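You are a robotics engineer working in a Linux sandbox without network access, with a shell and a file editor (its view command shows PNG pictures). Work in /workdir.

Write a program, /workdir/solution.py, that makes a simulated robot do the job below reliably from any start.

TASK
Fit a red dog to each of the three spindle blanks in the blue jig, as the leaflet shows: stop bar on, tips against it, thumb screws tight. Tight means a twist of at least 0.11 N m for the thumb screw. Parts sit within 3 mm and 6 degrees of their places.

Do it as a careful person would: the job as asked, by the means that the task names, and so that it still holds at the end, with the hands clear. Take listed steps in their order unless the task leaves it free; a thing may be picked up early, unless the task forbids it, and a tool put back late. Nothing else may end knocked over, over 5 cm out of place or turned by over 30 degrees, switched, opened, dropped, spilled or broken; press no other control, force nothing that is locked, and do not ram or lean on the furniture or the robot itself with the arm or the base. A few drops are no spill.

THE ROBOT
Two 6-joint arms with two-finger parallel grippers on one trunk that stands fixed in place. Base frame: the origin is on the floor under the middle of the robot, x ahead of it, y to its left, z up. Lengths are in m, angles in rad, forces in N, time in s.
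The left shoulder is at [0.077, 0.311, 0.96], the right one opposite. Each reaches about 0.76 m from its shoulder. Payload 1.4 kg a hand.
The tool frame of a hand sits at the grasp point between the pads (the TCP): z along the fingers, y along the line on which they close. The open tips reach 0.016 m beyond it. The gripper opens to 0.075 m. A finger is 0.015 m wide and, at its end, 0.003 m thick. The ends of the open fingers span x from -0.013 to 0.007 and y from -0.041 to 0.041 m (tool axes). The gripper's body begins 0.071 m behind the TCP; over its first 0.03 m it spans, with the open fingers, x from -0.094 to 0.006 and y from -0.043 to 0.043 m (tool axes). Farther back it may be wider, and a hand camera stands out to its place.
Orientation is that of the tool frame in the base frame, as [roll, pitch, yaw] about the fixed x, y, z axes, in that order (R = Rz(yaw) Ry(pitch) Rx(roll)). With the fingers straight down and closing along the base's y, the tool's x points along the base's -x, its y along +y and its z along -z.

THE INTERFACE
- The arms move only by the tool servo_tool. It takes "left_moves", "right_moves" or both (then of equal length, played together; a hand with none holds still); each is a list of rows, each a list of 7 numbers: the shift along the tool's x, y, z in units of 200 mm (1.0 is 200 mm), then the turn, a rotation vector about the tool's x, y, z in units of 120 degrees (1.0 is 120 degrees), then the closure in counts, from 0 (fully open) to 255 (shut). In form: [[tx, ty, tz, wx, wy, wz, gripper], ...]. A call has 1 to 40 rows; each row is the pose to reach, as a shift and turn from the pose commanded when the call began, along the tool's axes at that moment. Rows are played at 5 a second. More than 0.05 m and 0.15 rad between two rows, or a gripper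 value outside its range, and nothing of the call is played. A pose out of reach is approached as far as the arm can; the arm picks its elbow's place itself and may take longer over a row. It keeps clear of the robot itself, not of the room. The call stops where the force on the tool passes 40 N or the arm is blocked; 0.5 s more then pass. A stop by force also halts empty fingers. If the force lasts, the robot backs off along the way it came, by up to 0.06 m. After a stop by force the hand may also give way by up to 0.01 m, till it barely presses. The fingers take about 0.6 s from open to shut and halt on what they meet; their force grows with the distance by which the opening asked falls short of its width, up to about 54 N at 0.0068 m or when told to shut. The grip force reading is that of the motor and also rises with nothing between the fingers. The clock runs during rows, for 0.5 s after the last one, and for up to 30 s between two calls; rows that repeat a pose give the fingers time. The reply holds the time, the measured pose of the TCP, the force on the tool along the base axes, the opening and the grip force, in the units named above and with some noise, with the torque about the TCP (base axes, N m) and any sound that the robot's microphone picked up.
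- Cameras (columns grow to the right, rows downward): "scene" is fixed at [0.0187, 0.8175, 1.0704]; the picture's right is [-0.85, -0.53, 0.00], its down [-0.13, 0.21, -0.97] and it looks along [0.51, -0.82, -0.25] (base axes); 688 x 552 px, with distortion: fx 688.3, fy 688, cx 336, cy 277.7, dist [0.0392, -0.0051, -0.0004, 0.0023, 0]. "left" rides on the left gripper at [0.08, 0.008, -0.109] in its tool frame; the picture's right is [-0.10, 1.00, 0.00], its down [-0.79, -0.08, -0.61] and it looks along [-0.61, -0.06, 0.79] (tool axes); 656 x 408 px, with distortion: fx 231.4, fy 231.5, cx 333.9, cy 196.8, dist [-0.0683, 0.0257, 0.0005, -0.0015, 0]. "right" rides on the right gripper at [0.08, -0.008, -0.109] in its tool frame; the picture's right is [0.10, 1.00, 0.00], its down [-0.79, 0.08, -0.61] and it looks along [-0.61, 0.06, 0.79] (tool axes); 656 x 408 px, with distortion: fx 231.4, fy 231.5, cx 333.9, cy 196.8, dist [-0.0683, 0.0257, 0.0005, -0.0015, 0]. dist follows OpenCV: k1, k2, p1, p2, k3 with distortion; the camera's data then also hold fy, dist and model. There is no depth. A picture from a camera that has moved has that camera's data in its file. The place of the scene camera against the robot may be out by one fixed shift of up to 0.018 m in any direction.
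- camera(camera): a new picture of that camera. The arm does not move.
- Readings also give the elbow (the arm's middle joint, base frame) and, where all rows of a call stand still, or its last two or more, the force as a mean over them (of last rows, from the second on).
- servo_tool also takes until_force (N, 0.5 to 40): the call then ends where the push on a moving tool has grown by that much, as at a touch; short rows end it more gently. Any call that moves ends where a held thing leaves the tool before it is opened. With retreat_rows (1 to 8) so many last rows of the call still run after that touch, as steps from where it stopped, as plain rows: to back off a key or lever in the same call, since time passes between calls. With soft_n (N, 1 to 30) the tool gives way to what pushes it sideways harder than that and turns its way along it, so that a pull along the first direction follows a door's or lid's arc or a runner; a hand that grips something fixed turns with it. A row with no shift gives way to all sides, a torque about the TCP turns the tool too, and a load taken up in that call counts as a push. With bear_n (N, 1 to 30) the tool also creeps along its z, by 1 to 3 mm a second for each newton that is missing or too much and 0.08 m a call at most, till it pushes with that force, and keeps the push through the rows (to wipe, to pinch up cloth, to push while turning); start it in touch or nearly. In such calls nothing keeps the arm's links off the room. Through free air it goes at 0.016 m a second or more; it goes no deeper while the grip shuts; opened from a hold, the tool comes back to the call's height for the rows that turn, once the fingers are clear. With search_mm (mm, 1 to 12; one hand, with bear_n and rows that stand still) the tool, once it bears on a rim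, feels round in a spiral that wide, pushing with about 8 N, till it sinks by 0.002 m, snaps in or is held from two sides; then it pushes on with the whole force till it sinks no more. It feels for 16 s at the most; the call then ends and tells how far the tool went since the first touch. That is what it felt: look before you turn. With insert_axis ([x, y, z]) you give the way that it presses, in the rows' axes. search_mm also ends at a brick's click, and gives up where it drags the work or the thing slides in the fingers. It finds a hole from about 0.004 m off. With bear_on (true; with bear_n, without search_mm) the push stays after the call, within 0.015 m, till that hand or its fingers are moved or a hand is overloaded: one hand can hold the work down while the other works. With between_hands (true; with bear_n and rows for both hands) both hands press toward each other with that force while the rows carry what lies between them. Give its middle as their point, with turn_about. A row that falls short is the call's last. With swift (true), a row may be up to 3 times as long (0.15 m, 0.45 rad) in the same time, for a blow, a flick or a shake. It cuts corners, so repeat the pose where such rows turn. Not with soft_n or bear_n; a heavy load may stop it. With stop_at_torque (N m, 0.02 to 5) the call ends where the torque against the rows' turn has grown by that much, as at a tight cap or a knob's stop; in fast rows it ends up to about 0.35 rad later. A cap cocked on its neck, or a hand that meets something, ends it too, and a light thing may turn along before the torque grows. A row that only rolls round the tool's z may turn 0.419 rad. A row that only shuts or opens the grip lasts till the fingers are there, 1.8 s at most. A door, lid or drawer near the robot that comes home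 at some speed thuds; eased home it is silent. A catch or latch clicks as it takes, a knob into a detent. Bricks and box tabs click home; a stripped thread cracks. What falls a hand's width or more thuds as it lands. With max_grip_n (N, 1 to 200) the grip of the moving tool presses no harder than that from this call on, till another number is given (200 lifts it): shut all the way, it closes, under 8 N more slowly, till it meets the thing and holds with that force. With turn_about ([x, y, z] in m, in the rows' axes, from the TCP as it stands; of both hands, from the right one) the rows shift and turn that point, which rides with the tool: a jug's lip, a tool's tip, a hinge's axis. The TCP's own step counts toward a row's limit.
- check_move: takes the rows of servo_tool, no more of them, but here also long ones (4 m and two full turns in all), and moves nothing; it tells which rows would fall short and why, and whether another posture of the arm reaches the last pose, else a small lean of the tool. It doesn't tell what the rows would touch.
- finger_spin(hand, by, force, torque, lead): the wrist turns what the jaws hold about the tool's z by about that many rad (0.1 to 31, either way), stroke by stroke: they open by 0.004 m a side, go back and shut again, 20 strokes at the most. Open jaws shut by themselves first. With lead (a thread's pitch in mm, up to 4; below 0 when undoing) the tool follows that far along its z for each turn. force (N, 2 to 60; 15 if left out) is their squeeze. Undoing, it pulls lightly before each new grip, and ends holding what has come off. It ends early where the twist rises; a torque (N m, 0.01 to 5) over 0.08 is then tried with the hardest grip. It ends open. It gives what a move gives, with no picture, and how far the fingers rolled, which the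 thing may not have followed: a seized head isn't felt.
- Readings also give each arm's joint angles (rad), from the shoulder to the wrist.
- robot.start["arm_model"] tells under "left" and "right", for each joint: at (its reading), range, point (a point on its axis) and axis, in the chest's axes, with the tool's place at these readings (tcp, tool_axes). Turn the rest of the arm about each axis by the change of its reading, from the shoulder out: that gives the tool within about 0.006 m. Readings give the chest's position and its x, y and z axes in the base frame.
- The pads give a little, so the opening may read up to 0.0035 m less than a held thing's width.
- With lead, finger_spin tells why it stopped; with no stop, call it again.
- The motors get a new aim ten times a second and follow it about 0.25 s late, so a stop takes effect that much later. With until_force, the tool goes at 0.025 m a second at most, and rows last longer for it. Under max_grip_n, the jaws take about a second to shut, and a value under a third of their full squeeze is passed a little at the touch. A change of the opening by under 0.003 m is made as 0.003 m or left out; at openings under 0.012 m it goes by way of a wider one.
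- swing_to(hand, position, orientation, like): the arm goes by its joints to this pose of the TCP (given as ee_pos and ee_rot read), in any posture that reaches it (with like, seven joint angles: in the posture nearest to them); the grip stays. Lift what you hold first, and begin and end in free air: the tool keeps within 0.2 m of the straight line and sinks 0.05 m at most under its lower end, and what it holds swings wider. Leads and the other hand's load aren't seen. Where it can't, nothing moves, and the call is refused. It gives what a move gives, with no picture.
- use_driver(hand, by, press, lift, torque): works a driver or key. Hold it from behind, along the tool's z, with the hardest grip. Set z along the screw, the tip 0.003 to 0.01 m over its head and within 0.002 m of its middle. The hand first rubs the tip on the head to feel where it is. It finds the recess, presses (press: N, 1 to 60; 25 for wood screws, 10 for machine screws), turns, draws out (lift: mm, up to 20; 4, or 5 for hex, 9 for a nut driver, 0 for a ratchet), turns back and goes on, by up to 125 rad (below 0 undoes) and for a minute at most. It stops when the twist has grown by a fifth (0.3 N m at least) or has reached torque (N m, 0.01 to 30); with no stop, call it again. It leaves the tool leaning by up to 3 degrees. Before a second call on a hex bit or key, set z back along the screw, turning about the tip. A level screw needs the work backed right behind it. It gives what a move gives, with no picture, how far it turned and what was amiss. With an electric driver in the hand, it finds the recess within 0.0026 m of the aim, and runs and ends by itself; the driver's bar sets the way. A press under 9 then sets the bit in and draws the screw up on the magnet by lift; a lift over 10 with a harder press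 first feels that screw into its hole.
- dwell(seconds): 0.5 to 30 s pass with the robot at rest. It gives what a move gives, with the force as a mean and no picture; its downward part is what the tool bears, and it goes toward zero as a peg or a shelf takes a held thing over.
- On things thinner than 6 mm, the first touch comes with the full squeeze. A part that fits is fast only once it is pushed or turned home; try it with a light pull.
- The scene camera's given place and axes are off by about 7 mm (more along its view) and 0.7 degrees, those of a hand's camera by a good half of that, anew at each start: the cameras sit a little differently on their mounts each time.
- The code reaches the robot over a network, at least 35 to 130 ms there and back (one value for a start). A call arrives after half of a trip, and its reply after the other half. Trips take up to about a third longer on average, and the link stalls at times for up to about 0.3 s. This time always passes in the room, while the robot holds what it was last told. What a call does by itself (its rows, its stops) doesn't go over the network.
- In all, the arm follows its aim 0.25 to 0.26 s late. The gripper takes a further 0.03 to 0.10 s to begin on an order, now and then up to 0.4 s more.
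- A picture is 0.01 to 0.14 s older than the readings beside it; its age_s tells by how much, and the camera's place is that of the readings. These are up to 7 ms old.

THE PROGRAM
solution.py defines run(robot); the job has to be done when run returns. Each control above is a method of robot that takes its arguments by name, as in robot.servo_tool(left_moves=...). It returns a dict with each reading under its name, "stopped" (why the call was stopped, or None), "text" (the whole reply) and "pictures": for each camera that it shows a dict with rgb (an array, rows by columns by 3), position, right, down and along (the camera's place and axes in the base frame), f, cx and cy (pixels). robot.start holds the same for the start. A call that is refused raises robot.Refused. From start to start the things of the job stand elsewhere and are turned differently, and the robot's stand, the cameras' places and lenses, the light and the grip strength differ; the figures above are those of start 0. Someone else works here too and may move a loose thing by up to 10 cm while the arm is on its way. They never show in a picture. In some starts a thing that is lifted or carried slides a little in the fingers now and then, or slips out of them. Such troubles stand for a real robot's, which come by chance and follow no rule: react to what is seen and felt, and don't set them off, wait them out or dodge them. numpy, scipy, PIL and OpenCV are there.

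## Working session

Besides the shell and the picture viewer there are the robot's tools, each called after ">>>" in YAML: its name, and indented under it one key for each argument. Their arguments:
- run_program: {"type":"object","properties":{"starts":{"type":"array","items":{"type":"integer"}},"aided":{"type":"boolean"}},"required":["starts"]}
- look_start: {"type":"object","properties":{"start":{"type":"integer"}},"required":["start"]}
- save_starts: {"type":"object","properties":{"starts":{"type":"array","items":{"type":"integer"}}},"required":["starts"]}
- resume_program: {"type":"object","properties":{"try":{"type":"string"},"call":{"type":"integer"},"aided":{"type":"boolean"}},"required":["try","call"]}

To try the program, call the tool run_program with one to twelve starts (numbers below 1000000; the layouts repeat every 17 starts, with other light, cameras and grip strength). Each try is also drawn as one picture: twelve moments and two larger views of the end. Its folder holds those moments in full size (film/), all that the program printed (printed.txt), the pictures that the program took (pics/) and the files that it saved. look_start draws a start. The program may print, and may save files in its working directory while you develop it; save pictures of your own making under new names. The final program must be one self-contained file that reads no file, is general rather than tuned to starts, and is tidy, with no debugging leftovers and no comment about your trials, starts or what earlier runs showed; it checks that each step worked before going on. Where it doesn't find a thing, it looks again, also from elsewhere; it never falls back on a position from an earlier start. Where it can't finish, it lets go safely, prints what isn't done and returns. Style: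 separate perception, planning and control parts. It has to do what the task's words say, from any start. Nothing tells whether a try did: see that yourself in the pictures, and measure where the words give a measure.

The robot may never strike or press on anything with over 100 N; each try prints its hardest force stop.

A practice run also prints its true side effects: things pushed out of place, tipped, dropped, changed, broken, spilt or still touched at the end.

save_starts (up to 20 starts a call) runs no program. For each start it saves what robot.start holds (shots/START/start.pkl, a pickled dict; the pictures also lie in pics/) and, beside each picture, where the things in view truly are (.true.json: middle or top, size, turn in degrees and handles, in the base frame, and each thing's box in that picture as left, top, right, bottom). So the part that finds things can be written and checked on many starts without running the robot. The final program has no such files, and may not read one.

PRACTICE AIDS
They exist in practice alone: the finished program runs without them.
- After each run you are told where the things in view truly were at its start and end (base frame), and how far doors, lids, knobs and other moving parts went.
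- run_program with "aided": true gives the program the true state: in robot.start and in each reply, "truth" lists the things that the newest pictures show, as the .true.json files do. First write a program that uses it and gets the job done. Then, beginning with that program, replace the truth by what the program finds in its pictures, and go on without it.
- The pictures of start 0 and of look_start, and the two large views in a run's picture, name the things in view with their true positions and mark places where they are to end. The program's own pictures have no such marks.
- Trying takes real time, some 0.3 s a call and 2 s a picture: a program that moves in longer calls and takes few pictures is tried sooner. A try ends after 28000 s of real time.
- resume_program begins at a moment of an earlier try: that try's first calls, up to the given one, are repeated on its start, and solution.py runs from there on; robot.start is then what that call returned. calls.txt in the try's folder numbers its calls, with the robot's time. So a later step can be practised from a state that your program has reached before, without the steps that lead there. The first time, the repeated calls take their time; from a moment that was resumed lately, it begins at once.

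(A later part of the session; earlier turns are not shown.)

```bash
cd /workdir; cat src/60_control.py src/70_cell.py src/75_handling.py
```

```text
# ======================================================================================
# Control
# ======================================================================================

BACKLASH = np.array([2.0, 1.2, 0.6, 0.4, 1.0, 0.5]) / 1000
JOINT_LAG = np.array([2.0, 12.5, 7.0, 6.5, 5.5, 3.7]) / 1000 + BACKLASH
JOINT_STIFFNESS = np.array([80, 80, 80, 10, 10, 10])
ROW_LIMIT = 40
WEIGHTS = {'bar': 1.3, 'dog': 0.6, 'blank': 0.65, 'screw': 0.35}


class Link:
    """The robot and its newest readings."""

    def __init__(self, robot):
        self.robot, self.reply = robot, robot.start

    def order(self, control, **arguments):
        try:
            self.reply = getattr(self.robot, control)(**arguments)
        except self.robot.Refused as refusal:
            raise Setback('the robot refused: %s' % refusal) from None


class Arm:
    """Moves one arm along true joint angles, making up for its offsets and its friction."""

    def __init__(self, link, side):
        self.link, self.side = link, side
        mount = inv(read_pose(link.reply, side)) @ picture_pose(link.reply['pictures'][side])
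        self.calibration = Calibration(side, mount)
        self.ideal = self.calibration.ideal
        self.senses = np.zeros(6)
        self.aim, self.opening = self.readings, WIDE_OPEN
        self.trim = np.eye(4)
        self.load = None

    def reading(self, name):
        return np.asarray(self.link.reply[self.side + '_' + name], float)

    @property
    def chain(self):
        return self.calibration.chain.moved(self.trim)

    @property
    def readings(self):
        """The motors' angles less the backlash, in the senses in which they last turned."""
        return self.ideal.joints(read_pose(self.link.reply, self.side)) - BACKLASH * self.senses

    @property
    def joints(self):
        readings = self.readings
        return readings + self.calibration.errors(readings)

    @property
    def pose(self):
        return self.chain.tool(self.joints)

    @property
    def gap(self):
        return float(self.reading('finger_gap'))

    @property
    def is_empty(self):
        return self.gap < 1.5 * MM

    def held(self):
        """The load, where it is now."""
        return self.load.at(self.pose @ self.load.pose)

    def things(self):
        return arm_things(self.chain, self.joints, self.gap)

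    def readings_at(self, joints):
        return joints - self.calibration.errors(joints - self.calibration.offsets)

    def trim_by(self, shot):
        """Takes a registered picture's word for where the hand is."""
        joints = shot.readings + self.calibration.errors(shot.readings)
        self.trim = shot.pose @ inv(self.calibration.chain.tool(joints) @ self.calibration.finger_mount)

    def resume_control(self):
        """Aims the arm at where it is, so that its aim is known again."""
        pose = read_pose(self.link.reply, self.side)
        self.aim = self.ideal.joints(pose)
        self.link.order('swing_to', hand=self.side, position=pose[:3, 3].tolist(),
                        orientation=Rotation.from_matrix(pose[:3, :3]).as_euler('xyz').tolist())

    def play(self, aims, openings=None, **options):
        """Sends joint aims, one to a row; tells whether all were played without a stop."""
        steps, last = [], self.aim
        for aim, opening in zip(aims, np.broadcast_to(openings if openings is not None
                                                      else self.opening, len(aims))):
            steps += [(joints, opening) for joints in resample(self.ideal, [last, aim], 0.046, 0.138)[1:]]
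            last = aim
        for first in range(0, len(steps), ROW_LIMIT):
            back, rows = inv(self.ideal.tool(self.aim)), []
            for self.aim, self.opening in steps[first:first + ROW_LIMIT]:
                step = back @ self.ideal.tool(self.aim)
                spin = Rotation.from_matrix(step[:3, :3]).as_rotvec() / (120 * DEG)
                rows.append([*(step[:3, 3] / 0.2).tolist(), *spin.tolist(),
                             round(255 * (1 - float(self.opening) / WIDE_OPEN))])
            self.link.order('servo_tool', **{self.side + '_moves': rows}, **options)
            if self.link.reply['stopped'] or 'out of reach' in self.link.reply['text']:
                self.resume_control()
                return False
        return True

    def force_lead(self, joints, force=0.0, lever=np.zeros(3)):
        """How far the aim must lead the soft joints to bear the load and push at a lever's end."""
        force = np.ones(3) * force
        wrench = np.concatenate([np.cross(lever, force), force], -1)
        wrench[..., 5] += WEIGHTS[self.load.kind] if self.load else 0.0
        return (self.chain.jacobian(joints) @ wrench[..., None])[..., 0] / JOINT_STIFFNESS

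    def leading(self, path, force):
        """Aims that lead the joints along a path, which begins where they are, against friction."""
        wanted = self.readings_at(path)
        pushes = self.force_lead(path, force)
        lead, anchor, aims = np.clip(self.aim - wanted[0] - pushes[0], -JOINT_LAG, JOINT_LAG), wanted[0], []
        for joints, push in zip(wanted[1:], pushes[1:]):
            moving = np.abs(joints - anchor) > 0.0005
            self.senses = np.where(moving, np.sign(joints - anchor), self.senses)
            lead = np.where(moving, self.senses * JOINT_LAG, lead)
            anchor = np.where(moving, joints, anchor)
            aims.append(anchor + lead + push)
        return aims

    def obey(self, aims, **options):
        if not self.play(aims, **options):
            raise Setback('the %s arm was stopped' % self.side)
        if self.load and self.is_empty:
            raise Setback('the %s has slipped out of the hand' % self.load.kind)

    def follow(self, *legs, stride=0.035, force=0.0):
        """Goes through lists of joint waypoints, and comes to rest after each."""
        path = [self.joints]
        for waypoints in legs:
            path += [*resample(self.chain, [path[-1], *waypoints], stride, min(12 * stride, 0.12))[1:]]
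            path += path[-1:]
        self.obey(self.leading(np.array(path), force))

    def joints_for(self, poses):
        joints = self.chain.joints(poses)
        if joint_room(np.atleast_2d(joints)).min() < -0.1:
            raise Setback('out of the %s arm\'s reach' % self.side)
        return joints

    def glide(self, *poses, stride=0.006, force=0.0):
        """Goes from tool pose to tool pose in straight lines, pushing with a force."""
        self.follow(*(self.joints_for(straight(start, end)[1:])
                      for start, end in zip((self.pose, *poses), poses)), stride=stride, force=force)

    def settle(self, pose):
        """Goes to a tool pose in free air, and again while friction leaves the hand off it."""
        for _ in range(6):
            self.glide(pose)
            self.relax()
            if norm((self.pose - pose)[:3, 3]) < 1.5 * MM:
                return

    def relax(self):
        """Stops pushing."""
        self.play([self.readings + self.force_lead(self.joints)] * 2)

    def push(self, forces, point):
        """Pushes from where the hand is with each of some forces in turn, at a point."""
        bearing = self.force_lead(self.joints)
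        leads = self.force_lead(self.joints, np.array(forces), point - self.pose[:3, 3]) - bearing
        aims = self.readings + bearing + leads + JOINT_LAG * np.tanh(leads / JOINT_LAG)
        self.senses = np.where(np.abs(leads[-1]) > JOINT_LAG, np.sign(leads[-1]), self.senses)
        self.obey(aims)

    def picture(self, bystanders=()):
        picture = self.link.robot.camera(camera=self.side)['pictures'][self.side]
        readings = self.ideal.joints(picture_pose(picture) @ inv(self.calibration.given_mount))
        shot = Shot(picture, self.side, readings - BACKLASH * self.senses, self.gap, list(bystanders))
        self.calibration.place(shot)
        shot.pose = self.trim @ shot.pose
        return shot

    def set_opening(self, opening, force=None):
        rows = 3 + int(abs(opening - self.gap) / 0.025)
        self.play([self.aim] * rows, opening, **({'max_grip_n': force} if force else {}))
# ======================================================================================
# The work cell: both arms among the things
# ======================================================================================

def patch(middle, half=0.08, height=0.05):
    """Points spread over a square above the table."""
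    return grid(*[np.linspace(-half, half, 5)] * 2, [TABLE_TOP + height]) + np.r_[middle[:2], 0]


class Cell:
    """Moves the arms clear of everything, and keeps the scene up to date with their cameras."""

    def __init__(self, robot):
        link = Link(robot)
        self.arms = [Arm(link, side) for side in SIDES]
        self.scene = Scene()
        self.unseen = [Thing('unknown', np.eye(4))]

    def other(self, arm):
        return self.arms[arm is self.arms[0]]

    def mover(self, arm, extra=()):
        other = self.other(arm)
        shunned = other.things() + list(extra) + ([other.held()] if other.load else [])
        return Mover(arm.chain, arm.gap, self.scene.things + self.unseen + [FURNITURE], shunned, arm.load)

    def travel(self, arm, joints):
        route = self.mover(arm).route(arm.joints, joints)
        arm.follow(route[1:])

    def park(self, arm):
        arm.trim = np.eye(4)
        if np.abs(arm.joints - rest_joints(arm.chain)).max() > 0.15:
            self.travel(arm, rest_joints(arm.chain))

    def shoot(self, arm):
        return arm.picture(self.other(arm).things())

    def point_camera(self, arm, probes, reach, eyes=(), keep_off=()):
        """Turns a camera on some points, from a side unlike those of some other eyes."""
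        arm.trim = np.eye(4)
        for joints in viewpoints(self.mover(arm, keep_off), arm.calibration.mount, arm.joints,
                                 probes, reach, eyes):
            try:
                route = self.mover(arm).route(arm.joints, joints)
            except Setback:
                continue
            arm.follow(route[1:])
            arm.play([arm.aim])
            return
        raise Setback('no viewpoint for the %s camera' % arm.side)

    def look(self, arm, probes, reach, earlier=()):
        self.point_camera(arm, probes, reach, [shot.eye for shot in earlier])
        return self.shoot(arm)

    def wanted(self):
        held = [arm.load.kind for arm in self.arms if arm.load]
        return {name: kind.count - held.count(name) for name, kind in PARTS.items()}

    def take_in(self, arm, shot):
        """Looks for the fittings not yet found, and calibrates the cameras on those in view."""
        own = arm.calibration
        own.place(shot)
        for names in (('jig',), BOARDS):
            if names == ('jig',) or len(own.sightings) > 2:
                self.scene.find_fittings(names, shot)
            for fitting in self.scene.all(*names):
                sighting = self.scene.sight(shot, fitting, 0.012 if len(own.sightings) > 3 else 0.06)
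                if sighting:
                    own.sightings.append(sighting)
                    calibrate([each.calibration for each in self.arms])
                    own.place(shot)

    def survey_with(self, arm):
        """Calibrates one arm and its camera while it looks over its side of the table."""
        side, shots = np.array([1, arm.chain.sign]), []

        def look_at(middle, half, reach, earlier=()):
            shots.append(self.look(arm, patch(middle, half), reach, earlier))
            return shots[-1]

        for opening, spot in ((0.02, (0.5, 0.1)), (0.045, (0.55, 0.0)), (WIDE_OPEN, (0.5, 0.25))):
            arm.set_opening(opening)
            look_at(spot * side, 0.08, (0.3, 0.4), shots)
        arm.calibration.fit_mount(shots)
        for shot in list(shots):
            self.take_in(arm, shot)
        for spot in ((0.5, -0.15), (0.45, 0.0), (0.62, 0.15), (0.4, 0.3)):
            if not self.scene.one('jig'):
                self.take_in(arm, look_at(spot * side, 0.08, (0.25, 0.4), shots))
        if not self.scene.one('jig'):
            raise Setback('the jig was not found')
        for _ in range(3):
            self.take_in(arm, look_at(self.scene.one('jig').middle, 0.06, (0.2, 0.3), shots[3:]))
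        for spot in ((0.62, 0.25), (0.42, 0.38), (0.36, 0.12)):
            self.take_in(arm, look_at(spot * side, 0.08, (0.22, 0.35)))
        for spot in ((0.5, 0.2), (0.5, 0.35), (0.55, 0.1), (0.4, 0.25)):
            if not self.scene.one(BOARDS[arm.side == 'right']):
                self.take_in(arm, look_at(spot * side, 0.08, (0.22, 0.35), shots[6:]))
        self.park(arm)
        return shots

    def survey(self):
        for arm in self.arms:
            arm.resume_control()
        shots = [shot for arm in self.arms for shot in self.survey_with(arm)]
        for shot in shots:
            self.arms[SIDES.index(shot.side)].calibration.place(shot)
        self.scene.find_leaflet(shots)
        self.scene.update(shots, self.wanted())
        self.scene.things.sort(key=lambda thing: thing.middle[2])
        if self.scene.one('leaflet'):
            self.unseen = []
# ======================================================================================
# Handling: taking parts up, carrying them and setting them down
# ======================================================================================

INSPECTED = stiffness(1.5 * DEG, 1.2 * MM)
HELD = stiffness(2 * DEG, 2 * MM)
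IN_JAWS = stiffness(np.array([3, 12, 3]) * DEG, np.array([2.5, 0.6, 2.5]) * MM)
LIFT = {'bar': 0.035, 'dog': 0.05, 'blank': 0.03, 'screw': 0.035}
HARDEST_GRIP = 200
SEARCH_SPOTS = grid((0.3, 0.46, 0.62), np.arange(-0.45, 0.46, 0.18))


def probes_on(part):
    points = part.shape.points
    return carry(part.pose, points[::len(points) // 40])


class Handler(Cell):
    """Moves parts about the cell."""

    def __init__(self, robot):
        super().__init__(robot)
        self.last_seen = np.array([0.45, 0.2])
        self.random = np.random.default_rng(0)

    def look_twice(self, probes, reach):
        """Two pictures of some points, from different sides, by the nearer arm."""
        arm = min(self.arms, key=lambda arm: norm(arm.chain.base[:3, 3] - probes.mean(0)))
        self.park(self.other(arm))
        arm.set_opening(0.06)
        first = self.look(arm, probes, reach)
        return [first, self.look(arm, probes, reach, [first])]

    def search(self, kind):
        """Looks over the table, outward from where a part was last seen, until none is missing."""
        spots = SEARCH_SPOTS + self.random.uniform(-0.03, 0.03, SEARCH_SPOTS.shape)
        for spot in [self.last_seen, *spots[np.argsort(norm(spots - self.last_seen, axis=1))]]:
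            if len(self.scene.all(kind)) >= PARTS[kind].count:
                return
            self.scene.note('search', kind, spot)
            with contextlib.suppress(Setback):
                self.scene.update(self.look_twice(patch(spot, 0.07, 0.02), (0.18, 0.3)), self.wanted())

    def inspect(self, part):
        """Looks closely at a loose part; gives it as it lies now."""
        self.last_seen, kind = part.middle[:2], part.kind
        shots = self.look_twice(probes_on(part), (0.13, 0.25))
        self.scene.register(shots)
        self.scene.things.remove(part)
        part = self.scene.adopt(kind, [part.pose] + self.scene.part_guesses(kind, part.pose[:3, 3], shots),
                                shots)
        self.scene.update(shots, self.wanted())
        if part not in self.scene.things:
            raise Setback('the %s is not where it was' % kind)
        return part

    def take(self, arm, part, transfer):
        """Grips a part, steering by the hand's camera, and lifts it."""
        self.park(self.other(arm))
        approach, up = inv(part.pose) @ transfer.tool, way_out(transfer.tool)
        arm.trim = np.eye(4)
        self.travel(arm, arm.joints_for(shift(HOVER * up) @ transfer.tool))
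        arm.set_opening(transfer.opening)
        for height in (0.4 * HOVER, 0):
            shot = self.shoot(arm)
            self.scene.locate(shot)
            if not self.scene.track([shot], part, INSPECTED):
                raise Setback('the %s is not where it was' % part.kind)
            arm.trim_by(shot)
            (arm.glide if height else arm.settle)(shift(height * up) @ part.pose @ approach)
        self.scene.note('approach', twist_between(part.pose @ approach, arm.pose))
        arm.set_opening(0, HARDEST_GRIP)
        self.scene.note('gap', arm.gap, transfer.width, twist_between(part.pose @ approach, arm.pose))
        if not -3.5 * MM < arm.gap - transfer.width < 2.5 * MM:
            arm.set_opening(max(transfer.opening, arm.gap + SIDE_ROOM))
            raise Setback('the jaws did not meet the %s as planned' % part.kind)
        self.scene.things.remove(part)
        arm.load = part.at(shift((inv(arm.pose) @ part.pose @ approach)[:3, 3] * [1, 0, 1]) @ inv(transfer.grip))
        self.lift(arm)

    def lift(self, arm):
        """Lifts the load clear and sees how it is held; a blank is first drawn out of its dog."""
        part = arm.held()
        for dog in self.scene.all('dog') if part.kind == 'blank' else ():
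            *aside, along = carry(inv(part.pose), dog.pose[:3, 3])
            draw = along + (BLANK_LENGTH / 2 + 12) * MM
            if norm(aside) < 5 * MM and 0 < draw < 0.04:
                arm.glide(shift(draw * part.pose[:3, 2]) @ arm.pose, stride=0.003)
        arm.glide(shift(LIFT[part.kind] * Z) @ arm.pose)
        self.check_hold(arm)

    def check_hold(self, arm):
        """Sees how the load lies in the jaws."""
        shot = self.shoot(arm)
        shot.pose, shot.bystanders = arm.calibration.finger_mount, []
        near = np.arange(-6, 7, 1.5) * MM
        turns = turn(Y, np.arange(-24, 25, 6) * DEG)
        guesses = try_poses([shot], arm.load.kind, turns @ arm.load.pose, grid(near, [0], near), [], 1)
        fits = [align([shot], [arm.load.at(pose)], [IN_JAWS], shot_weights=[FIXED])
                for pose in [arm.load.pose] + best_few(guesses, 3, 0.003, 8 * DEG)]
        fit = max(fits, key=lambda fit: fit.match[0] * fit.support[0] / (fit.support[0] + 20)
                  - 15 * norm((fit.poses[1] - arm.load.pose)[:3, 3]))
        self.scene.note('hold', [(f.match[0].round(2), f.support[0]) for f in fits], twist_between(arm.load.pose, fit.poses[1]))
        arm.load.pose = fit.poses[1]

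    def way_in(self, arm, place):
        """The poses along which the arm can bring its load to a place, if it can."""
        hold = Grips(inv(arm.load.pose)[None], np.array([arm.gap]), np.zeros(1))
        return Deliveries(arm.chain, place, hold, self.scene.things + [FURNITURE], True).best(0)[0]

    def bring(self, arm, way):
        """Carries the load to the start of its way in."""
        self.park(self.other(arm))
        arm.trim = np.eye(4)
        self.travel(arm, arm.joints_for(way[0] @ inv(arm.load.pose)))

    def watch(self, arm, way):
        """Has the other camera watch the load on its way in, if it can."""
        helper, tools = self.other(arm), way @ inv(arm.load.pose)
        keep_off = [thing for tool in (tools[-1], shift(HOVER * Z) @ tools[0])
                    for thing in arm_things(arm.chain, arm.chain.joints(tool), arm.gap)]
        helper.set_opening(0.06)
        with contextlib.suppress(Setback):
            self.point_camera(helper, probes_on(arm.load.at(way[1])), (0.12, 0.36),
                              [(tools[1] @ arm.calibration.mount)[:3, 3]], keep_off)

    def both_shots(self, arm):
        """Pictures of both cameras, the arm's own first, placed by the jig."""
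        shots = [self.shoot(arm), self.shoot(self.other(arm))]
        for shot in shots:
            self.scene.locate(shot, [arm.held()] if arm.load else [])
        return shots

    def observe(self, arm, pressing=False):
        """Measures the load against the jig; unless the hand is bent by pressing, steers by that."""
        shots, trim = self.both_shots(arm), arm.trim
        arm.trim_by(shots[0])
        shots[1].bystanders, part = arm.things(), arm.held()
        slipped = arm.pose @ turn(Y, np.arange(-20, 21, 4) * DEG) @ arm.load.pose
        if not self.scene.track(shots, part, HELD, slipped):
            raise Setback('the %s is not in the hand as expected' % part.kind)
        if pressing:
            arm.trim = trim
        else:
            arm.load.pose = inv(arm.pose) @ part.pose
        return part.pose

    def move_load(self, arm, *poses, stride=0.004, force=0.0):
        arm.glide(*(pose @ inv(arm.load.pose) for pose in poses), stride=stride, force=force)

    def let_go(self, arm):
        """Opens the jaws a little and draws them off the part; gives the part."""
        part = arm.held()
        self.scene.things.append(part)
        self.last_seen, arm.load = part.middle[:2], None
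        arm.set_opening(arm.gap + SIDE_ROOM + MM)
        arm.glide(shift(HOVER * way_out(arm.pose)) @ arm.pose)
        return part

    def set_aside(self, arm, places=()):
        """Lays the load on the table, at the first of some places that the hold allows or anyhow."""
        anyhow = upright_releases(arm.chain, arm.load, self.scene.things)
        for place in itertools.chain(places, anyhow):
            way = self.way_in(arm, place)
            if way is not None:
                self.bring(arm, way)
                tool = way[-1] @ inv(arm.load.pose)
                sunk = TABLE_TOP - skin_of(hand_things(tool, arm.gap))[:, 2].min()
                arm.glide(shift(max(sunk, 0) * Z) @ tool, stride=0.004, force=-Z)
                arm.relax()
                self.let_go(arm).pose = way[-1]
                return
        raise Setback('the %s cannot be laid down' % arm.load.kind)

    def withdraw(self, arm):
        """Gets a hand out from among the things, and takes stock of what it holds."""
        arm.resume_control()
        if arm.load and arm.is_empty:
            self.last_seen, arm.load = arm.pose[:2, 3], None
        if arm.gap < 0.03 and not arm.load and arm.reading('grip_force') > 5:
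            arm.set_opening(arm.gap + SIDE_ROOM)
        for _ in range(3):
            if distances(carry(arm.pose, self.mover(arm).points), self.scene.things + [FURNITURE],
                         HOVER).min() > 0.015:
                break
            if arm.load:
                self.lift(arm)
            else:
                arm.glide(shift(HOVER * way_out(arm.pose)) @ arm.pose)
        if arm.load:
            self.check_hold(arm)
```

```bash
cd /workdir; cat src/80_fitting.py src/90_job.py; cat dev/hooks.py dev/x_all.py dev/summ.py build.py dev/dv.py dev/ed.py
```

```text
# ======================================================================================
# Fitting: the parts into the jig
# ======================================================================================

LEAN = 7 * DEG
DOG_TIP = -DOG_TAIL * MM * Z
IN_THREAD = stiffness(1 * DEG, np.array([0.4, 0.4, 2]) * MM)
LIGHT_GRIP, FIRM_GRIP = 8, 27
SEATED_TWIST, TIGHT_TWIST = 0.06, 0.16


def raised(pose, height):
    return shift(height * MM * Z) @ pose


class Fitter(Handler):
    """Seats held parts. Each seat method begins at the start of a way in, with the other camera
    on it, and ends ready to let go."""

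    def seat_bar(self, arm, way):
        """Lowers the bar over the chamfered pins."""
        entry, bias = raised(way[-1], PIN_TOP - PIN_BLOCK_TOP), np.zeros(3)
        for _ in range(5):
            self.move_load(arm, raised(entry, 18), shift(bias) @ raised(entry, 10))
            self.observe(arm)
            self.move_load(arm, shift(bias) @ raised(entry, -6), stride=0.003)
            miss = self.observe(arm, pressing=True)[:3, 3] - entry[:3, 3]
            self.scene.note('bar miss', miss * 1e3)
            if miss[2] < -3.5 * MM:
                self.move_load(arm, raised(way[-1], -1), force=-2 * Z)
                arm.relax()
                return
            bias[:2] -= 0.5 * miss[:2]
        raise Setback('the bar does not go on the pins')

    def feel_in(self, arm, entry, tip, directions, short, snug):
        """Lands a tip leaning, short of a hole, and drags it on until its low edge has dropped in.

        entry is the part's pose with the tip in the hole's mouth.
        """
        mouth = carry(entry, tip)
        for direction in directions:
            leaning = shift(-short * direction) @ swivel(entry, mouth, LEAN * np.cross(Z, direction))
            self.move_load(arm, raised(leaning, 20), raised(leaning, 11))
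            self.observe(arm)
            self.move_load(arm, raised(leaning, -1.5), stride=0.003)
            arm.push([drag * direction - 2 * Z for drag in (0, 1, 1.5, 2, 2.5, 3, 3.5, 3.5)],
                     carry(arm.held().pose, tip))
            miss = carry(self.observe(arm, pressing=True), tip) - mouth
            self.scene.note('tip miss', miss * 1e3, direction, list(arm.joints.round(2)))
            if miss[2] < -0.8 * MM and norm(miss[:2]) < min(snug - 0.4 * miss[2], 3.5 * MM):
                return
            arm.relax()
        raise Setback('the %s does not find its hole' % arm.load.kind)

    def seat_dog(self, arm, way):
        entry = raised(way[-1], SLOT_TOP - BORE_HEIGHT + DOG_TAIL)
        corners = unit(grid((-1, 1), (-1, 1), [0])) @ self.scene.one('jig').pose[:3, :3].T
        inward = sorted(corners, key=lambda corner: corner @ (entry - arm.chain.base)[:3, 3])
        self.feel_in(arm, entry, DOG_TIP, inward[:2] * 2, 3 * MM, 1.3 * MM)
        self.move_load(arm, raised(entry, -5), raised(way[-1], -1), stride=0.003, force=-2.5 * Z)
        self.scene.note('dog down', twist_between(way[-1], arm.held().pose), arm.reading('force'))
        arm.relax()

    def seat_blank(self, arm, way):
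        """Lays the blank in its notches and slides it through the dog."""
        laid, ahead = way[-2], -way[-1][:3, 2]
        self.move_load(arm, raised(laid, 20), raised(laid, 11))
        self.observe(arm)
        self.move_load(arm, raised(laid, -1), stride=0.003, force=-Z)
        self.move_load(arm, way[-1], stride=0.002, force=2 * ahead - 2 * Z)
        for push in (3, 4, 5, 5):
            self.scene.note('slid', twist_between(way[-1], arm.held().pose), arm.reading('force'))
            if (arm.held().pose - way[-1])[:3, 3] @ ahead > -5 * MM:
                arm.relax()
                return
            arm.push([push * ahead - Z] * 3, arm.pose[:3, 3])
        raise Setback('the blank does not slide through the dog')

    def push_home(self, blank, slot):
        """Pushes a blank by its collar until the tip is against the bar."""
        home = blank_pose(self.scene.one('jig'), slot, 0)
        obstacles = self.scene.others(blank) + [FURNITURE]
        arm, path, cost = min(((arm, *plan_push(arm.calibration.chain, home, obstacles))
                               for arm in self.arms), key=lambda plan: plan[2])
        self.scene.note('push', arm.side, cost)
        if path is None:
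            raise Setback('there is no way to push the blank')
        hover, behind, touch = path
        for overtravel in (10, 16, 22):
            self.park(self.other(arm))
            arm.set_opening(0, LIGHT_GRIP)
            arm.trim = np.eye(4)
            self.travel(arm, arm.joints_for(hover))
            shot = self.shoot(arm)
            self.scene.locate(shot)
            arm.trim_by(shot)
            arm.glide(behind)
            arm.glide(shift(-overtravel * MM * home[:3, 2]) @ touch, stride=0.003)
            self.scene.note('pushed', twist_between(touch, arm.pose), arm.reading('force'))
            arm.glide(behind, hover)
            shots = self.look_twice(probes_on(blank.at(home)), (0.13, 0.25))
            short = self.scene.gauge_along(shots, blank, home, np.arange(-2, 20, 0.25) * MM)
            self.scene.note('short', short)
            if short < 1.6 * MM:
                blank.pose = home
                return
        raise Setback('the blank does not come up to the bar')

    def seat_screw(self, arm, way):
        """Stands the screw in the mouth of the threaded hole."""
        entry = raised(way[-1], SCREW_START)
        inward = unit((arm.chain.base - entry)[:3, 3] * [1, 1, 0])
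        directions = turn(Z, np.array([0, 0, 40, -40, 0]) * DEG)[:, :3, :3] @ inward
        self.feel_in(arm, entry, SCREW_TIP * MM * Z, directions, 1.5 * MM, 0.9 * MM)
        self.move_load(arm, raised(entry, -3), way[-1], stride=0.003, force=-2.5 * Z)
        arm.relax()

    def gauge(self, arm, screw, dog):
        """How deep a screw stands in its dog, in mm; the hand steers by the same picture."""
        shot = self.shoot(arm)
        self.scene.locate(shot)
        arm.trim_by(shot)
        if not self.scene.track([shot], screw, IN_THREAD):
            raise Setback('the screw is not seen in its dog')
        depth = screw_depth(dog, screw.pose)
        screw.pose = screw_pose(dog, depth)
        return depth

    def stroke(self, arm, path, grip, limit=np.inf):
        """Turns a screw along a path, or until two readings of the twist pass a limit, and goes
        back open. Gives the twist."""
        arm.set_opening(0, grip)
        twists, done = [], 1
        for leg in np.array_split(path[1:], max(len(path) // 4, 2) if limit < np.inf else 1):
            arm.follow(leg, force=-1.5 * Z)
            twists, done = twists[-1:] + [arm.reading('moment')[2]], done + len(leg)
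            if len(twists) == 2 and min(twists) > limit:
                break
        self.scene.note('stroke', grip, done, arm.gap, twists, arm.reading('force'))
        arm.relax()
        arm.set_opening(TURNING_GAP)
        arm.follow(path[:done][::-1])
        return min(twists)

    def tighten(self, screw, dog):
        """Runs a screw in with a light grip, which slips at the seat, then tightens it with a firm one."""
        screw.pose = screw_pose(dog, screw_depth(dog, screw.pose))
        obstacles = self.scene.others(screw) + [FURNITURE]
        arm, grips, merit = max(((arm, *plan_strokes(arm.calibration.chain, dog, obstacles))
                                 for arm in self.arms), key=lambda plan: plan[2])
        self.scene.note('strokes', arm.side, merit, len(grips))
        if not merit:
            raise Setback('there is no way to turn the screw')
        self.park(self.other(arm))
        arm.set_opening(TURNING_GAP)
        arm.trim = np.eye(4)
        self.travel(arm, arm.joints_for(raised(screw.pose @ grips[0], 28)))
        for height in (12, 0):
            depth = self.gauge(arm, screw, dog)
            arm.glide(raised(screw.pose @ grips[0], height))
        depths, twists, firm = [depth], [0.0], False
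        for _ in range(45):
            path, running = arm.joints_for(screw.pose @ grips), np.median(twists)
            if firm:
                twist = self.stroke(arm, path, FIRM_GRIP, running + TIGHT_TWIST)
            else:
                twist = self.stroke(arm, path, LIGHT_GRIP)
                twists.append(twist)
            depths.append(self.gauge(arm, screw, dog))
            self.scene.note('depth', depths[-1])
            near_seat = depths[-1] > SCREW_END - 1.5
            if firm and near_seat and twist > running + TIGHT_TWIST:
                arm.glide(shift(HOVER * way_out(arm.pose)) @ arm.pose)
                return
            stalled = len(depths) > 3 and depths[-1] < depths[-4] + 0.3
            firm = stalled or (near_seat and (firm or twist > running + SEATED_TWIST))
        raise Setback('the screw does not come tight')
# ======================================================================================
# The job
# ======================================================================================

ATTEMPTS = 9


class Job(Fitter):
    """Works through the steps of the leaflet, and starts a step over after a setback."""

    def __init__(self, robot):
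        super().__init__(robot)
        self.done, self.setbacks = 0, 0
        self.dogs, self.tried = {}, []

    def lying_in(self, place):
        return [part for part in self.scene.loose(place.kind)
                if norm((part.pose - place.pose)[:3, 3]) < 0.025]

    def choose(self, place):
        """The part that was last seen or handled; another one after many setbacks."""
        self.search(place.kind)
        parts = self.lying_in(place) or self.scene.loose(place.kind)
        if not parts:
            raise Setback('no %s was found' % place.kind)
        return parts[-1 - self.setbacks // 3 % len(parts)]

    def staging(self, arm, place, planned):
        """Places at which to lay the load down for a better grip, a planned one first."""
        yield from planned
        chains, obstacles = [each.calibration.chain for each in self.arms], self.scene.things + [FURNITURE]
        deliveries = [Deliveries(chain, place, GRIPS[place.kind], obstacles) for chain in chains]
        for _, aside in staging_places(chains, arm.held(), deliveries, obstacles):
            yield aside

    def put(self, place, seat):
        """Gets a part into a place, by way of the table if it needs another grip; gives the part."""
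        for _ in range(5):
            arm, planned = next((arm for arm in self.arms if arm.load), None), []
            if arm is None:
                part = self.inspect(self.choose(place))
                if place.holds(part):
                    return part
                k, transfer = plan_transfer([each.calibration.chain for each in self.arms], part, place,
                                            self.scene.others(part) + [FURNITURE], self.tried)
                arm, planned = self.arms[k], [] if transfer.place is place else [transfer.place]
                self.scene.note('plan', arm.side, transfer.cost, transfer.place is place, pstr(transfer.grip), list(arm.chain.joints(transfer.tool).round(2)))
                self.tried.append(transfer.tool)
                self.take(arm, part, transfer)
            way = self.way_in(arm, place)
            if way is None:
                self.scene.note('aside')
                self.set_aside(arm, self.staging(arm, place, planned))
                continue
            self.bring(arm, way)
            self.watch(arm, way)
            seat(arm, way)
            part = self.let_go(arm)
            seen = self.scene.track(self.both_shots(arm), part, HELD, [place.home(part.pose)])
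            self.scene.note('confirm', place.kind, seen, twist_between(place.home(part.pose), part.pose))
            if seen and place.holds(part):
                return part
        raise Setback('the %s does not get into its place' % place.kind)

    def fit_bar(self):
        place = bar_place(self.scene.one('jig'))
        bar = self.put(place, self.seat_bar)
        bar.pose, bar.seated = place.home(bar.pose), True

    def fit_dog(self, slot):
        place = dog_place(self.scene.one('jig'), slot)
        dog = self.dogs[slot] = self.put(place, self.seat_dog)
        dog.pose, dog.seated = place.home(dog.pose), True

    def fit_blank(self, slot):
        blank = self.put(blank_place(self.scene.one('jig'), slot), self.seat_blank)
        self.push_home(blank, slot)
        blank.seated = True

    def fit_screw(self, slot):
        screw = self.put(screw_place(self.dogs[slot]), self.seat_screw)
        self.tighten(screw, self.dogs[slot])
        screw.seated = True

    def steps(self):
        """The name of each step, its method and that method's arguments."""
        steps = [('finding the things', self.survey), ('stop bar', self.fit_bar)]
        for part, method in (('dog', self.fit_dog), ('blank', self.fit_blank), ('thumb screw', self.fit_screw)):
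            steps += [(name + ' ' + part, method, slot) for name, slot in zip(('far', 'middle', 'near'), SLOT_X)]
        return steps

    def recover(self):
        for arm in self.arms:
            with contextlib.suppress(Setback):
                self.withdraw(arm)

    def work(self):
        """Does the steps in their order; gives the names of those that are not done."""
        steps = self.steps()
        while self.done < len(steps) and self.setbacks < ATTEMPTS:
            name, method, *arguments = steps[self.done]
            try:
                method(*arguments)
                self.done, self.setbacks, self.tried = self.done + 1, 0, []
                checkpoint(self, name.replace(' ', '_'))
            except Setback as setback:
                print('%s: %s' % (name, setback))
                self.setbacks += 1
                checkpoint(self, 'setback')
                self.recover()
        return [name for name, *_ in steps[self.done:]]

    def stand_back(self):
        """Lays down whatever is still held and takes both hands clear."""
        for arm in sorted(self.arms, key=lambda arm: arm.load is None) * 2:
            try:
                if arm.load:
                    self.set_aside(arm)
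                self.park(arm)
            except Setback:
                self.recover()


def run(robot):
    job = Job(robot)
    undone = job.work()
    job.stand_back()
    print('Not done: ' + ', '.join(undone) if undone else 'All three dogs are fitted and tight.')
# ---------------- dev hooks ----------------
import pickle, time, sys, os, traceback
np.set_printoptions(precision=2, suppress=True, linewidth=170)
def _getstate(s):
    d = {**s.__dict__, 'cache': {}}
    if 'pic' in d: d['rgb'] = None; d['covered'] = np.packbits(d['covered'])
    return d
PICS = {}
def _setstate(s, d):
    s.__dict__.update(d)
    if d['rgb'] is None:
        import glob
        folder, k = s.pic
        if folder not in PICS: PICS[folder] = sorted((f for f in glob.glob(folder + '/pics/*.png') if not os.path.basename(f).startswith('000')), key=lambda f: int(os.path.basename(f).split('_')[0]))
        s.rgb = cv2.imread(PICS[folder][k])[..., ::-1].copy(); s.covered = np.unpackbits(s.covered).reshape(s.rgb.shape[:2]) > 0
Shot.__getstate__ = _getstate; Shot.__setstate__ = _setstate
class Tap:
    """logs calls"""
    def __init__(s, robot):
        s._r = robot; s.shots = []; s.start = robot.start; s.Refused = robot.Refused; s.n = 0; s.log = []; s.truth = robot.start.get('truth'); s.t0 = time.time(); s.clock = robot.start.get('clock', 0)
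    def __getattr__(s, name):
        if name.startswith('_'): raise AttributeError(name)
        f = getattr(s._r, name)
        def g(**kw):
            try: r = f(**kw)
            except s.Refused as e:
                print('REFUSED', name, e); raise
            s.n += 1; s.clock = r.get('clock', s.clock)
            if r.get('truth'): s.truth = r['truth']
            odd = [l for l in r.get('text', '').split('\n') if l.strip() and name != 'camera' and not l.startswith(('left_', 'right_', 'clock', 'chest')) and 'joints allow a turn' not in l]
            if odd or r.get('stopped'): print('   [#%d %s: %s]' % (s.n, name, ' | '.join(odd)[:300] or r['stopped']))
            s.log.append((s.n, name, kw, {k: v for k, v in r.items() if k not in ('pictures', 'text')}))
            return r
        return g
import copyreg
class _P(pickle.Pickler):
    def persistent_id(s, o):
        if isinstance(o, Tap): return 'robot'
class _U(pickle.Unpickler):
    robot = None
    def persistent_load(s, pid): return s.robot
    def find_class(s, m, n): return globals()[n] if n in globals() and not m.startswith(('numpy', 'scipy', 'builtins')) else super().find_class(m, n)
import types
_mod = sys.modules.setdefault('job_state', types.ModuleType('job_state'))
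for _c in [v for v in list(globals().values()) if isinstance(v, type) and v.__module__ == globals().get('__name__', 'builtins')]:
    try: _c.__module__ = 'job_state'; setattr(_mod, _c.__name__, _c)
    except Exception: pass
def dump(o, f):
    with open(f, 'wb') as h: _P(h).dump(o)
def undump(f, robot=None):
    with open(f, 'rb') as h:
        u = _U(h); u.robot = robot; return u.load()
def pstr(T):
    return '%s rpy %s' % ((T[:3, 3] * 1000).round(1), np.degrees(Rotation.from_matrix(T[:3, :3]).as_euler('xyz')).round(1))
def tstr(t): return 'rot %s mm %s' % (np.degrees(t[:3]).round(2), (t[3:] * 1000).round(2))
def draw(shot, things, k=2, box=None, gamma=.8, dots=True):
    from PIL import Image, ImageDraw
    box = box or (0, 0, shot.rgb.shape[1], shot.rgb.shape[0])
    im = Image.fromarray((255 * (shot.rgb / 255.) ** gamma).astype('uint8')).crop(box); im = im.resize((int(im.width * k), int(im.height * k)), Image.BICUBIC); d = ImageDraw.Draw(im)
    for t in things:
        if hasattr(t.shape, 'points') and dots:
            for u in (outline(shot, shot.pose, t, [o for o in things if o is not t] + shot.bystanders)[1] - box[:2] + .5) * k - .5:
                d.ellipse([u[0] - .6, u[1] - .6, u[0] + .6, u[1] + .6], fill=(255, 0, 255))
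    return im
def tile(ims, out, cols=2):
    from PIL import Image
    w = max(i.width for i in ims); h = max(i.height for i in ims); W = Image.new('RGB', (w * cols, h * ((len(ims) + cols - 1) // cols)))
    for i, im in enumerate(ims): W.paste(im, ((i % cols) * w, (i // cols) * h))
    W.save(out)
def around(shot, p, half=60):
    u = shot.pixels(np.asarray(p)); x = int(np.clip(u[0], half, 656 - half)); y = int(np.clip(u[1], half, 408 - half)); return (x - half, y - half, x + half, y + half)

RESUME = '/workdir/dev/resume.txt'
def begin(robot, make):
    """dev: wraps the robot, loads a checkpoint when resuming"""
    tap = Tap(robot); global TAP; TAP = tap
    if robot.start.get('clock', 0) > 1:
        f = open(RESUME).read().strip(); job = undump(f, tap); job.__class__ = make; job.arms[0].link.reply = robot.start; tap.n = int(f.split('ck_')[1].split('.')[0].split('_')[0]); print('resumed', f, 'clock', tap.clock)
    else: job = make(tap)
    return tap, job
def checkpoint(job, tag=''):
    dump(job, 'ck_%d_%s.pkl' % (TAP.n, tag)); print('checkpoint', TAP.n, tag, 'clock', TAP.clock, 'cpu %.0f' % time.process_time(), flush=True)
_shoot = Cell.shoot
def _tapped(s, arm):
    sh = _shoot(s, arm); sh.truth = TAP.truth; sh.n = TAP.n; sh.pic = (os.getcwd(), len(TAP.shots)); TAP.shots.append(None); return sh
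Cell.shoot = _tapped

def _fmt(x):
    if isinstance(x, np.ndarray) and x.shape == (6,) and np.abs(x[3:]).max() < 0.2: return tstr(x)
    if isinstance(x, (float, np.floating)): return '%.4g' % x
    if isinstance(x, (list, tuple)): return '(' + ' '.join(_fmt(y) for y in x) + ')'
    return str(x)
QUIET = {'sight', 'fitting', 'leaflet'}
def _note(s, *a):
    if a[0] not in QUIET and 'TAP' in globals(): print('#%d' % TAP.n, *[_fmt(x) for x in a], flush=True)
Scene.note = _note
_track = Scene.track
def _tracked(s, shots, part, *a, **k):
    if 'TAP' in globals(): dump((s, shots, part, a, k), 'tr_%03d.pkl' % TAP.n)
    ok = _track(s, shots, part, *a, **k)
    if 'TAP' in globals() and DRAW:
        tile([draw(sh, s.others(part) + [part], 3, around(sh, part.middle, 90)) for sh in shots], 'tr_%03d.jpg' % TAP.n, len(shots))
    return ok
DRAW = True
Scene.track = _tracked
def injig(cell, pose):
    return inv(cell.scene.one('jig').pose) @ pose

def _dumping(cls, name):
    f = getattr(cls, name)
    def g(s, *a, **k):
        if 'TAP' in globals(): dump((s, a, k), '%s_%03d_%d.pkl' % (name, TAP.n, next(_COUNT)))
        return f(s, *a, **k)
    setattr(cls, name, g)
_COUNT = itertools.count()
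for _n in DUMPED if 'DUMPED' in globals() else ('adopt',): _dumping(Scene, _n)

_follow = Arm.follow
def _followed(s, *legs, **k):
    q0 = s.joints
    _follow(s, *legs, **k)
    if 'TAP' in globals():
        end = np.array(legs[-1][-1]); prev = np.array(legs[-2][-1]) if len(legs) > 1 else np.array(legs[-1][-2]) if len(legs[-1]) > 1 and k.get('stride', 1) > .02 else q0
        with open('moves.txt', 'a') as f: print(TAP.n, int(s.side == 'right'), k.get('stride', .035), norm(k.get('force', 0)), WEIGHTS[s.load.kind] if s.load else 0, *end, *(s.joints - end), *(end - prev), *s.senses, *twist_between(s.chain.tool(end), s.pose)[3:], file=f)
Arm.follow = _followed
def run(robot):
    tap, job = begin(robot, Job); QUIET.update(('locate', 'track'))
    try:
        if 'RECOVER' in globals() or job.setbacks: job.recover()
        undone = job.work(); job.stand_back(); checkpoint(job, 'end')
    except Exception: traceback.print_exc(file=sys.stdout); checkpoint(job, 'fail'); undone = ['crash']
    print('\n' * 3 + 'SUMMARY', 'not done: %s' % undone[:1] if undone else 'all done', 'clock', tap.clock, 'cpu %.0f' % time.process_time())
"""short digest of a run's printed text"""
import sys, re, glob
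for d in sys.argv[1:]:
    for f in sorted(glob.glob('/workdir/runs/%s*/printed.txt' % d)):
        L = open(f).read().split('\n'); out = []
        for l in L:
            if l.startswith('checkpoint') and 'setback' not in l: w = l.split(); out.append('%s@%s' % (w[2].replace('_thumb', '').replace('finding_the_things', 'survey'), w[1]))
            elif l.startswith('checkpoint'): out[-1] += '@' + l.split()[1]
            elif re.match(r'#\d+ (aside|search)', l): out.append(l.split()[1])
            elif re.match(r'#\d+ (tip|bar) miss', l): out.append('.')
            elif re.match(r'#\d+ short', l): out.append('s%.1f' % (float(l.split()[2]) * 1e3))
            elif re.match(r'#\d+ stroke 27', l): out.append('T' + re.search(r'\((.*?)\)', l).group(1).replace(' ', '/'))
            elif l.strip() and not l.startswith(('#', 'resumed')): out.append('\n   !! ' + l.strip()[:200])
        print(f.split('/')[-2], ' '.join(out).replace('. .', '..').replace('. .', '..'), '\n')
"""dev: concatenates src/*.py; `build.py NAME` appends dev/NAME.py and the dev hooks"""
import glob, sys, os
os.chdir('/workdir')
def source():
    return '\n\n\n'.join(open(f).read().strip('\n') for f in sorted(glob.glob('src/[0-9]*.py')))+'\n'
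if __name__=='__main__':
    text=source(); open('dev/lib.py','w').write(text)
    if len(sys.argv)>1:
        if sys.argv[1]!='final':
            text+='\n\n'+open('dev/hooks.py').read()+'\n\n'+open('dev/%s.py'%sys.argv[1]).read()
        open('solution.py','w').write(text)
    print(len(text.splitlines()),'lines')
import subprocess, os; os.environ.get("NOBUILD") or subprocess.run(["python3","/workdir/build.py"],stdout=subprocess.DEVNULL)
exec(compile(open('/workdir/dev/lib.py').read(),'/workdir/dev/lib.py','exec'))
exec(compile(open('/workdir/dev/hooks.py').read(),'/workdir/dev/hooks.py','exec'))
exec(compile(open('/workdir/dev/off.py').read(),'/workdir/dev/off.py','exec'))
def edit(p, *pairs):
    p = '/workdir/' + p
    s=open(p).read()
    for a,b in pairs:
        assert s.count(a)==1, (p,a,s.count(a))
        s=s.replace(a,b)
    open(p,'w').write(s)
```

```bash
cd /workdir; cp -r src backup/src3; python3 dev/summ.py 033 | cut -c1-260 | head -80; cat dev/off.py; ls /tmp/pt*.pkl; df -h /workdir | tail -1; du -sh runs
```

```text
033_start0 survey@64 . stop_bar@107 . far_dog@142 . middle_dog@187 . near_dog@228 
   !! [#255 servo_tool: left hand out of reach, approached as far as the arm can: row 16 (row 16: the arm would meet the other arm; short by 0.013 m and 0.035 rad)] 
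   !! [#257 servo_tool: right hand out of reach, approached as far as the arm can: row 1 (row 1: the arm would meet the other arm; short by 0.01 m and 0.017 rad)] 
   !! far blank: the right arm was stopped@258 
   !! [#267 servo_tool: left hand out of reach, approached as far as the arm can: row 16 (row 16: the arm would meet the other arm; short by 0.014 m and 0.035 rad)] 
   !! [#269 servo_tool: right hand out of reach, approached as far as the arm can: row 1 (row 1: the arm would meet the other arm; short by 0.005 m and 0.017 rad)] 
   !! far blank: the right arm was stopped@270 
   !! [#279 servo_tool: left hand out of reach, approached as far as the arm can: row 16 (row 16: the arm would meet the other arm; short by 0.013 m and 0.035 rad)] 
   !! REFUSED swing_to it found no way there; nothing moved 
   !! [#280 servo_tool: right hand out of reach, approached as far as the arm can: row 4 (row 4: the arm would meet the other arm; short by 0.005 m and 0.0 rad)] 
   !! far blank: the right arm was stopped@281 
   !! [#290 servo_tool: left hand out of reach, approached as far as the arm can: row 16 (row 16: the arm would meet the other arm; short by 0.012 m and 0.035 rad)] 
   !! [#295 servo_tool: right hand out of reach, approached as far as the arm can: row 3 (row 3: the arm would meet the other arm; short by 0.005 m and 0.0 rad)] 
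   !! REFUSED swing_to it found no way there; nothing moved 
   !! far blank: the robot refused: it found no way there; nothing moved@295 
   !! REFUSED swing_to it found no way there; nothing moved 
   !! REFUSED swing_to it found no way there; nothing moved 
   !! [#299 servo_tool: left hand out of reach, approached as far as the arm can: row 17 (row 17: the arm would meet the other arm; short by 0.034 m and 0.105 rad)] 
   !! [#301 servo_tool: right hand out of reach, approached as far as the arm can: row 1 (row 1: the arm would meet the other arm; short by 0.009 m and 0.0 rad)] 
   !! REFUSED swing_to it found no way there; nothing moved 
   !! far blank: the robot refused: it found no way there; nothing moved@301 
   !! REFUSED swing_to it found no way there; nothing moved 
   !! REFUSED swing_to it found no way there; nothing moved 
   !! [#305 servo_tool: left hand out of reach, approached as far as the arm can: row 17 (row 17: the arm would meet the other arm; short by 0.018 m and 0.052 rad)] 
   !! [#307 servo_tool: right hand out of reach, approached as far as the arm can: row 1 (row 1: the arm would meet the other arm; short by 0.004 m and 0.017 rad)] 
   !! REFUSED swing_to it found no way there; nothing moved 
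   !! far blank: the robot refused: it found no way there; nothing moved@307 
   !! REFUSED swing_to it found no way there; nothing moved 
   !! [#312 servo_tool: left hand out of reach, approached as far as the arm can: row 17 (row 17: the arm would meet the other arm; short by 0.028 m and 0.087 rad)] 
   !! REFUSED swing_to it found no way there; nothing moved 
   !! [#313 servo_tool: right hand out of reach, approached as far as the arm can: row 3 (row 3: the arm would meet the other arm; short by 0.003 m and 0.0 rad)] 
   !! REFUSED swing_to it found no way there; nothing moved 
   !! far blank: the robot refused: it found no way there; nothing moved@313 
   !! REFUSED swing_to it found no way there; nothing moved 
   !! REFUSED swing_to it found no way there; nothing moved 
   !! [#317 servo_tool: left hand out of reach, approached as far as the arm can: row 17 (row 17: the arm would meet the other arm; short by 0.026 m and 0.07 rad)] 
   !! REFUSED swing_to it found no way there; nothing moved 
   !! [#318 servo_tool: right hand out of reach, approached as far as the arm can: row 1 (row 1: the arm would meet the other arm; short by 0.006 m and 0.017 rad)] 
   !! REFUSED swing_to it found no way there; nothing moved 
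   !! far blank: the robot refused: it found no way there; nothing moved@318 
   !! REFUSED swing_to it found no way there; nothing moved 
   !! REFUSED swing_to it found no way there; nothing moved 
   !! [#322 servo_tool: left hand out of reach, approached as far as the arm can: row 17 (row 17: the arm would meet the other arm; short by 0.035 m and 0.105 rad)] 
   !! REFUSED swing_to it found no way there; nothing moved 
   !! [#323 servo_tool: right hand out of reach, approached as far as the arm can: row 1 (row 1: the arm would meet the other arm; short by 0.018 m and 0.017 rad)] 
   !! REFUSED swing_to it found no way there; nothing moved 
   !! far blank: the robot refused: it found no way there; nothing moved@323 
   !! REFUSED swing_to it found no way there; nothing moved 
   !! REFUSED swing_to it found no way there; nothing moved end@330 
   !! SUMMARY not done: ['far blank'] clock 651.5 cpu 173 

033_start1 survey@64 . stop_bar@97 . far_dog@132 . middle_dog@167 .. near_dog@216 
   !! [#259 servo_tool: left hand out of reach, approached as far as the arm can: row 4 (row 4: the arm would meet the other arm; short by 0.03 m and 0.07 rad)] 
   !! far blank: the left arm was stopped@260 
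   !! REFUSED swing_to it found no way there; nothing moved s-0.2 far_blank@282 s-0.8 middle_blank@337 s-0.5 near_blank@392 aside . T0.05/0.06 T0.26/0.25 far_screw@649 
   !! middle thumb screw: the jaws did not meet the screw as planned@677 
   !! middle thumb screw: the screw is not where it was@688 aside . T0.21/0.21 middle_screw@897 .. T0.25/0.27 near_screw@1062 end@1063 
   !! SUMMARY all done clock 2081.6 cpu 315 

033_start2 survey@64 
   !! stop bar: the bar is not where it was@74 ..... 
   !! stop bar: the bar does not go on the pins@138 .. stop_bar@166 .. far_dog@220 . middle_dog@265 .. near_dog@318 aside 
   !! solution.py:2577: UserWarning: Gimbal lock detected. Setting third angle to zero since it is not possible to uniquely determine all angles. 
   !! blank = self.put(blank_place(self.scene.one('jig'), slot), self.seat_blank) s-0.5 far_blank@406 s-0.2 middle_blank@461 s-1.0 near_blank@516 
   !! far thumb screw: the jaws did not meet the screw as planned@543 
   !! far thumb screw: there is no way to grip the screw@554 
   !! far thumb screw: there is no way to grip the screw@563 aside 
   !! far thumb screw: there is no way to grip the screw@596 .. T0.06/0.05 T0.07/0.02 T0.01/0.03 T0.05/0.01 T0/0.04 T0/0.04 T0.05/0.04 T0.04/0.03 T0.22/0.28 far_screw@799 
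   !! middle thumb screw: there is no way to grip the screw@807 
   !! [#835 servo_tool: left hand out of reach, approached as far as the arm can: row 3 (row 3: joint 4 at its end (1 is at the shoulder); short by 0.007 m and 0.0 rad)] 
   !! middle thumb screw: the left arm was stopped@836 
   !! [#838 servo_tool: left hand out of reach, approached as far as the arm can: row 3 (row 3: joint 4 at its end (1 is at the shoulder); short by 0.006 m and 0.0 rad)] aside 
   !! middle thumb screw: the screw is not where it was@853 
   !! middle thumb screw: there is no way to grip the screw@863 . T0.31/0.38 middle_screw@1019 
   !! near thumb screw: there is no way to grip the screw@1027 
   !! near thumb screw: there is no way to grip the screw@1036 
   !! near thumb screw: there is no way to grip the screw@1045 
   !! near thumb screw: there is no way to grip the screw@1054 
   !! near thumb screw: there is no way to grip the screw@1063 
   !! near thumb screw: there is no way to grip the screw@1072 
def load_raw(n):
    raw,mounts=pickle.load(open('/workdir/data/%s.pkl'%n,'rb'))
    S=[]
    for r in raw:
        s=Shot(r,r['side'],r['joints'],r['gap'],[Thing(*b) for b in r['by']]); s.truth=r['truth']; S.append(s)
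    return S,{k:Calibration(k,m) for k,m in mounts.items()}
def truth_of(S):
    th={}
    for s in S:
        for t in s.truth or []: th[(t['name'],tuple(np.round(t['centre'],2)))]=t
    return list(th.values())
NAMES={'bar':'stop bar','dog':'carrier dog','blank':'spindle blank','screw':'thumb screw','dog board':'dog board','blank board':'blank board','leaflet':'dog fitting leaflet'}
def gauge(scene,T):
    A=[];B=[]
    for k in ('dog board','blank board'):
        m=scene.one(k); t=[t for t in T if t['name']==k]
        if m and t: A.append(m.pose[:2,3]); B.append(t[0]['centre'][:2])
    A=np.array(A);B=np.array(B)
    if len(A)<2: return turn(Z,-heading(scene.one('jig').pose[:3,0]))
    a=heading(B[1]-B[0])-heading(A[1]-A[0]); G=turn(Z,a); G[:2,3]=B.mean(0)-G[:2,:2]@A.mean(0); return G
def compare(scene,T,only=None,tol=None):
    G=gauge(scene,T); out=[]
    for t in scene.things:
        if t.kind=='jig' or (only and t.kind not in only): continue
        c=[x for x in T if x['name']==NAMES[t.kind]]
        if not c: out.append('%s ?'%t.kind); continue
        m=carry(G,t.middle); x=min(c,key=lambda x:norm(m-x['centre'])); P=G@t.pose
        e=(m-x['centre'])*1000; tilt=np.degrees(angle_between(P[:3,2],Z))
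        if t.kind=='bar': tilt=min(tilt,180-tilt)
        yaw=(np.degrees(heading(P[:3,0]))-x['yaw']+90*(t.kind=='leaflet')*-1+180)%360-180
        if t.kind=='bar': yaw=(yaw+90)%180-90
        if t.kind in('screw','blank'): yaw=0
        if tol is None or norm(e)>tol or abs(tilt-x['tilt'])>tol*2 or abs(yaw)>tol*2: out.append('%s %s yaw %.1f tilt %.0f/%d'%(t.kind,e.round(1),yaw,tilt,x['tilt']))
    return out
def plot(series, size=(520, 340), title=''):
    """series: list of (x, y, colour, line)"""
    from PIL import Image, ImageDraw
    im = Image.new('RGB', size, 'white'); d = ImageDraw.Draw(im)
    xs = np.concatenate([np.asarray(s[0], float) for s in series]); ys = np.concatenate([np.asarray(s[1], float) for s in series])
    x0, x1, y0, y1 = xs.min(), xs.max() + 1e-9, ys.min(), ys.max() + 1e-9
    P = lambda x, y: (40 + (x - x0) / (x1 - x0) * (size[0] - 50), size[1] - 20 - (y - y0) / (y1 - y0) * (size[1] - 35))
    def ticks(a, b):
        st = 10 ** np.floor(np.log10((b - a) / 4)); st *= [k for k in (1, 2, 5, 10) if (b - a) / (st * k) < 10][0]
        return np.arange(np.ceil(a / st) * st, b, st)
    for t in ticks(x0, x1): d.line([P(t, y0), P(t, y1)], fill='#888' if abs(t) < 1e-9 else '#ddd'); d.text((P(t, y0)[0] - 5, size[1] - 15), '%g' % round(t, 6), fill='black')
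    for t in ticks(y0, y1): d.line([P(x0, t), P(x1, t)], fill='#888' if abs(t) < 1e-9 else '#ddd'); d.text((2, P(x0, t)[1] - 5), '%g' % round(t, 6), fill='black')
    for x, y, c, line in series:
        pts = [P(a, b) for a, b in zip(x, y)]
        if line: d.line(pts, fill=c)
        for a, b in pts: d.ellipse([a - 2, b - 2, a + 2, b + 2], fill=c)
    d.text((50, 2), title, fill='black'); return im
/tmp/pt0.pkl
/tmp/pt1.pkl
/tmp/pt10.pkl
/tmp/pt12.pkl
/tmp/pt14.pkl
/tmp/pt15.pkl
/tmp/pt16.pkl
/tmp/pt2.pkl
/tmp/pt4.pkl
/tmp/pt5.pkl
/tmp/pt7.pkl
/tmp/pt8.pkl
/dev/vda        252G  3.4G   78G   5% /
1.3G	runs
```

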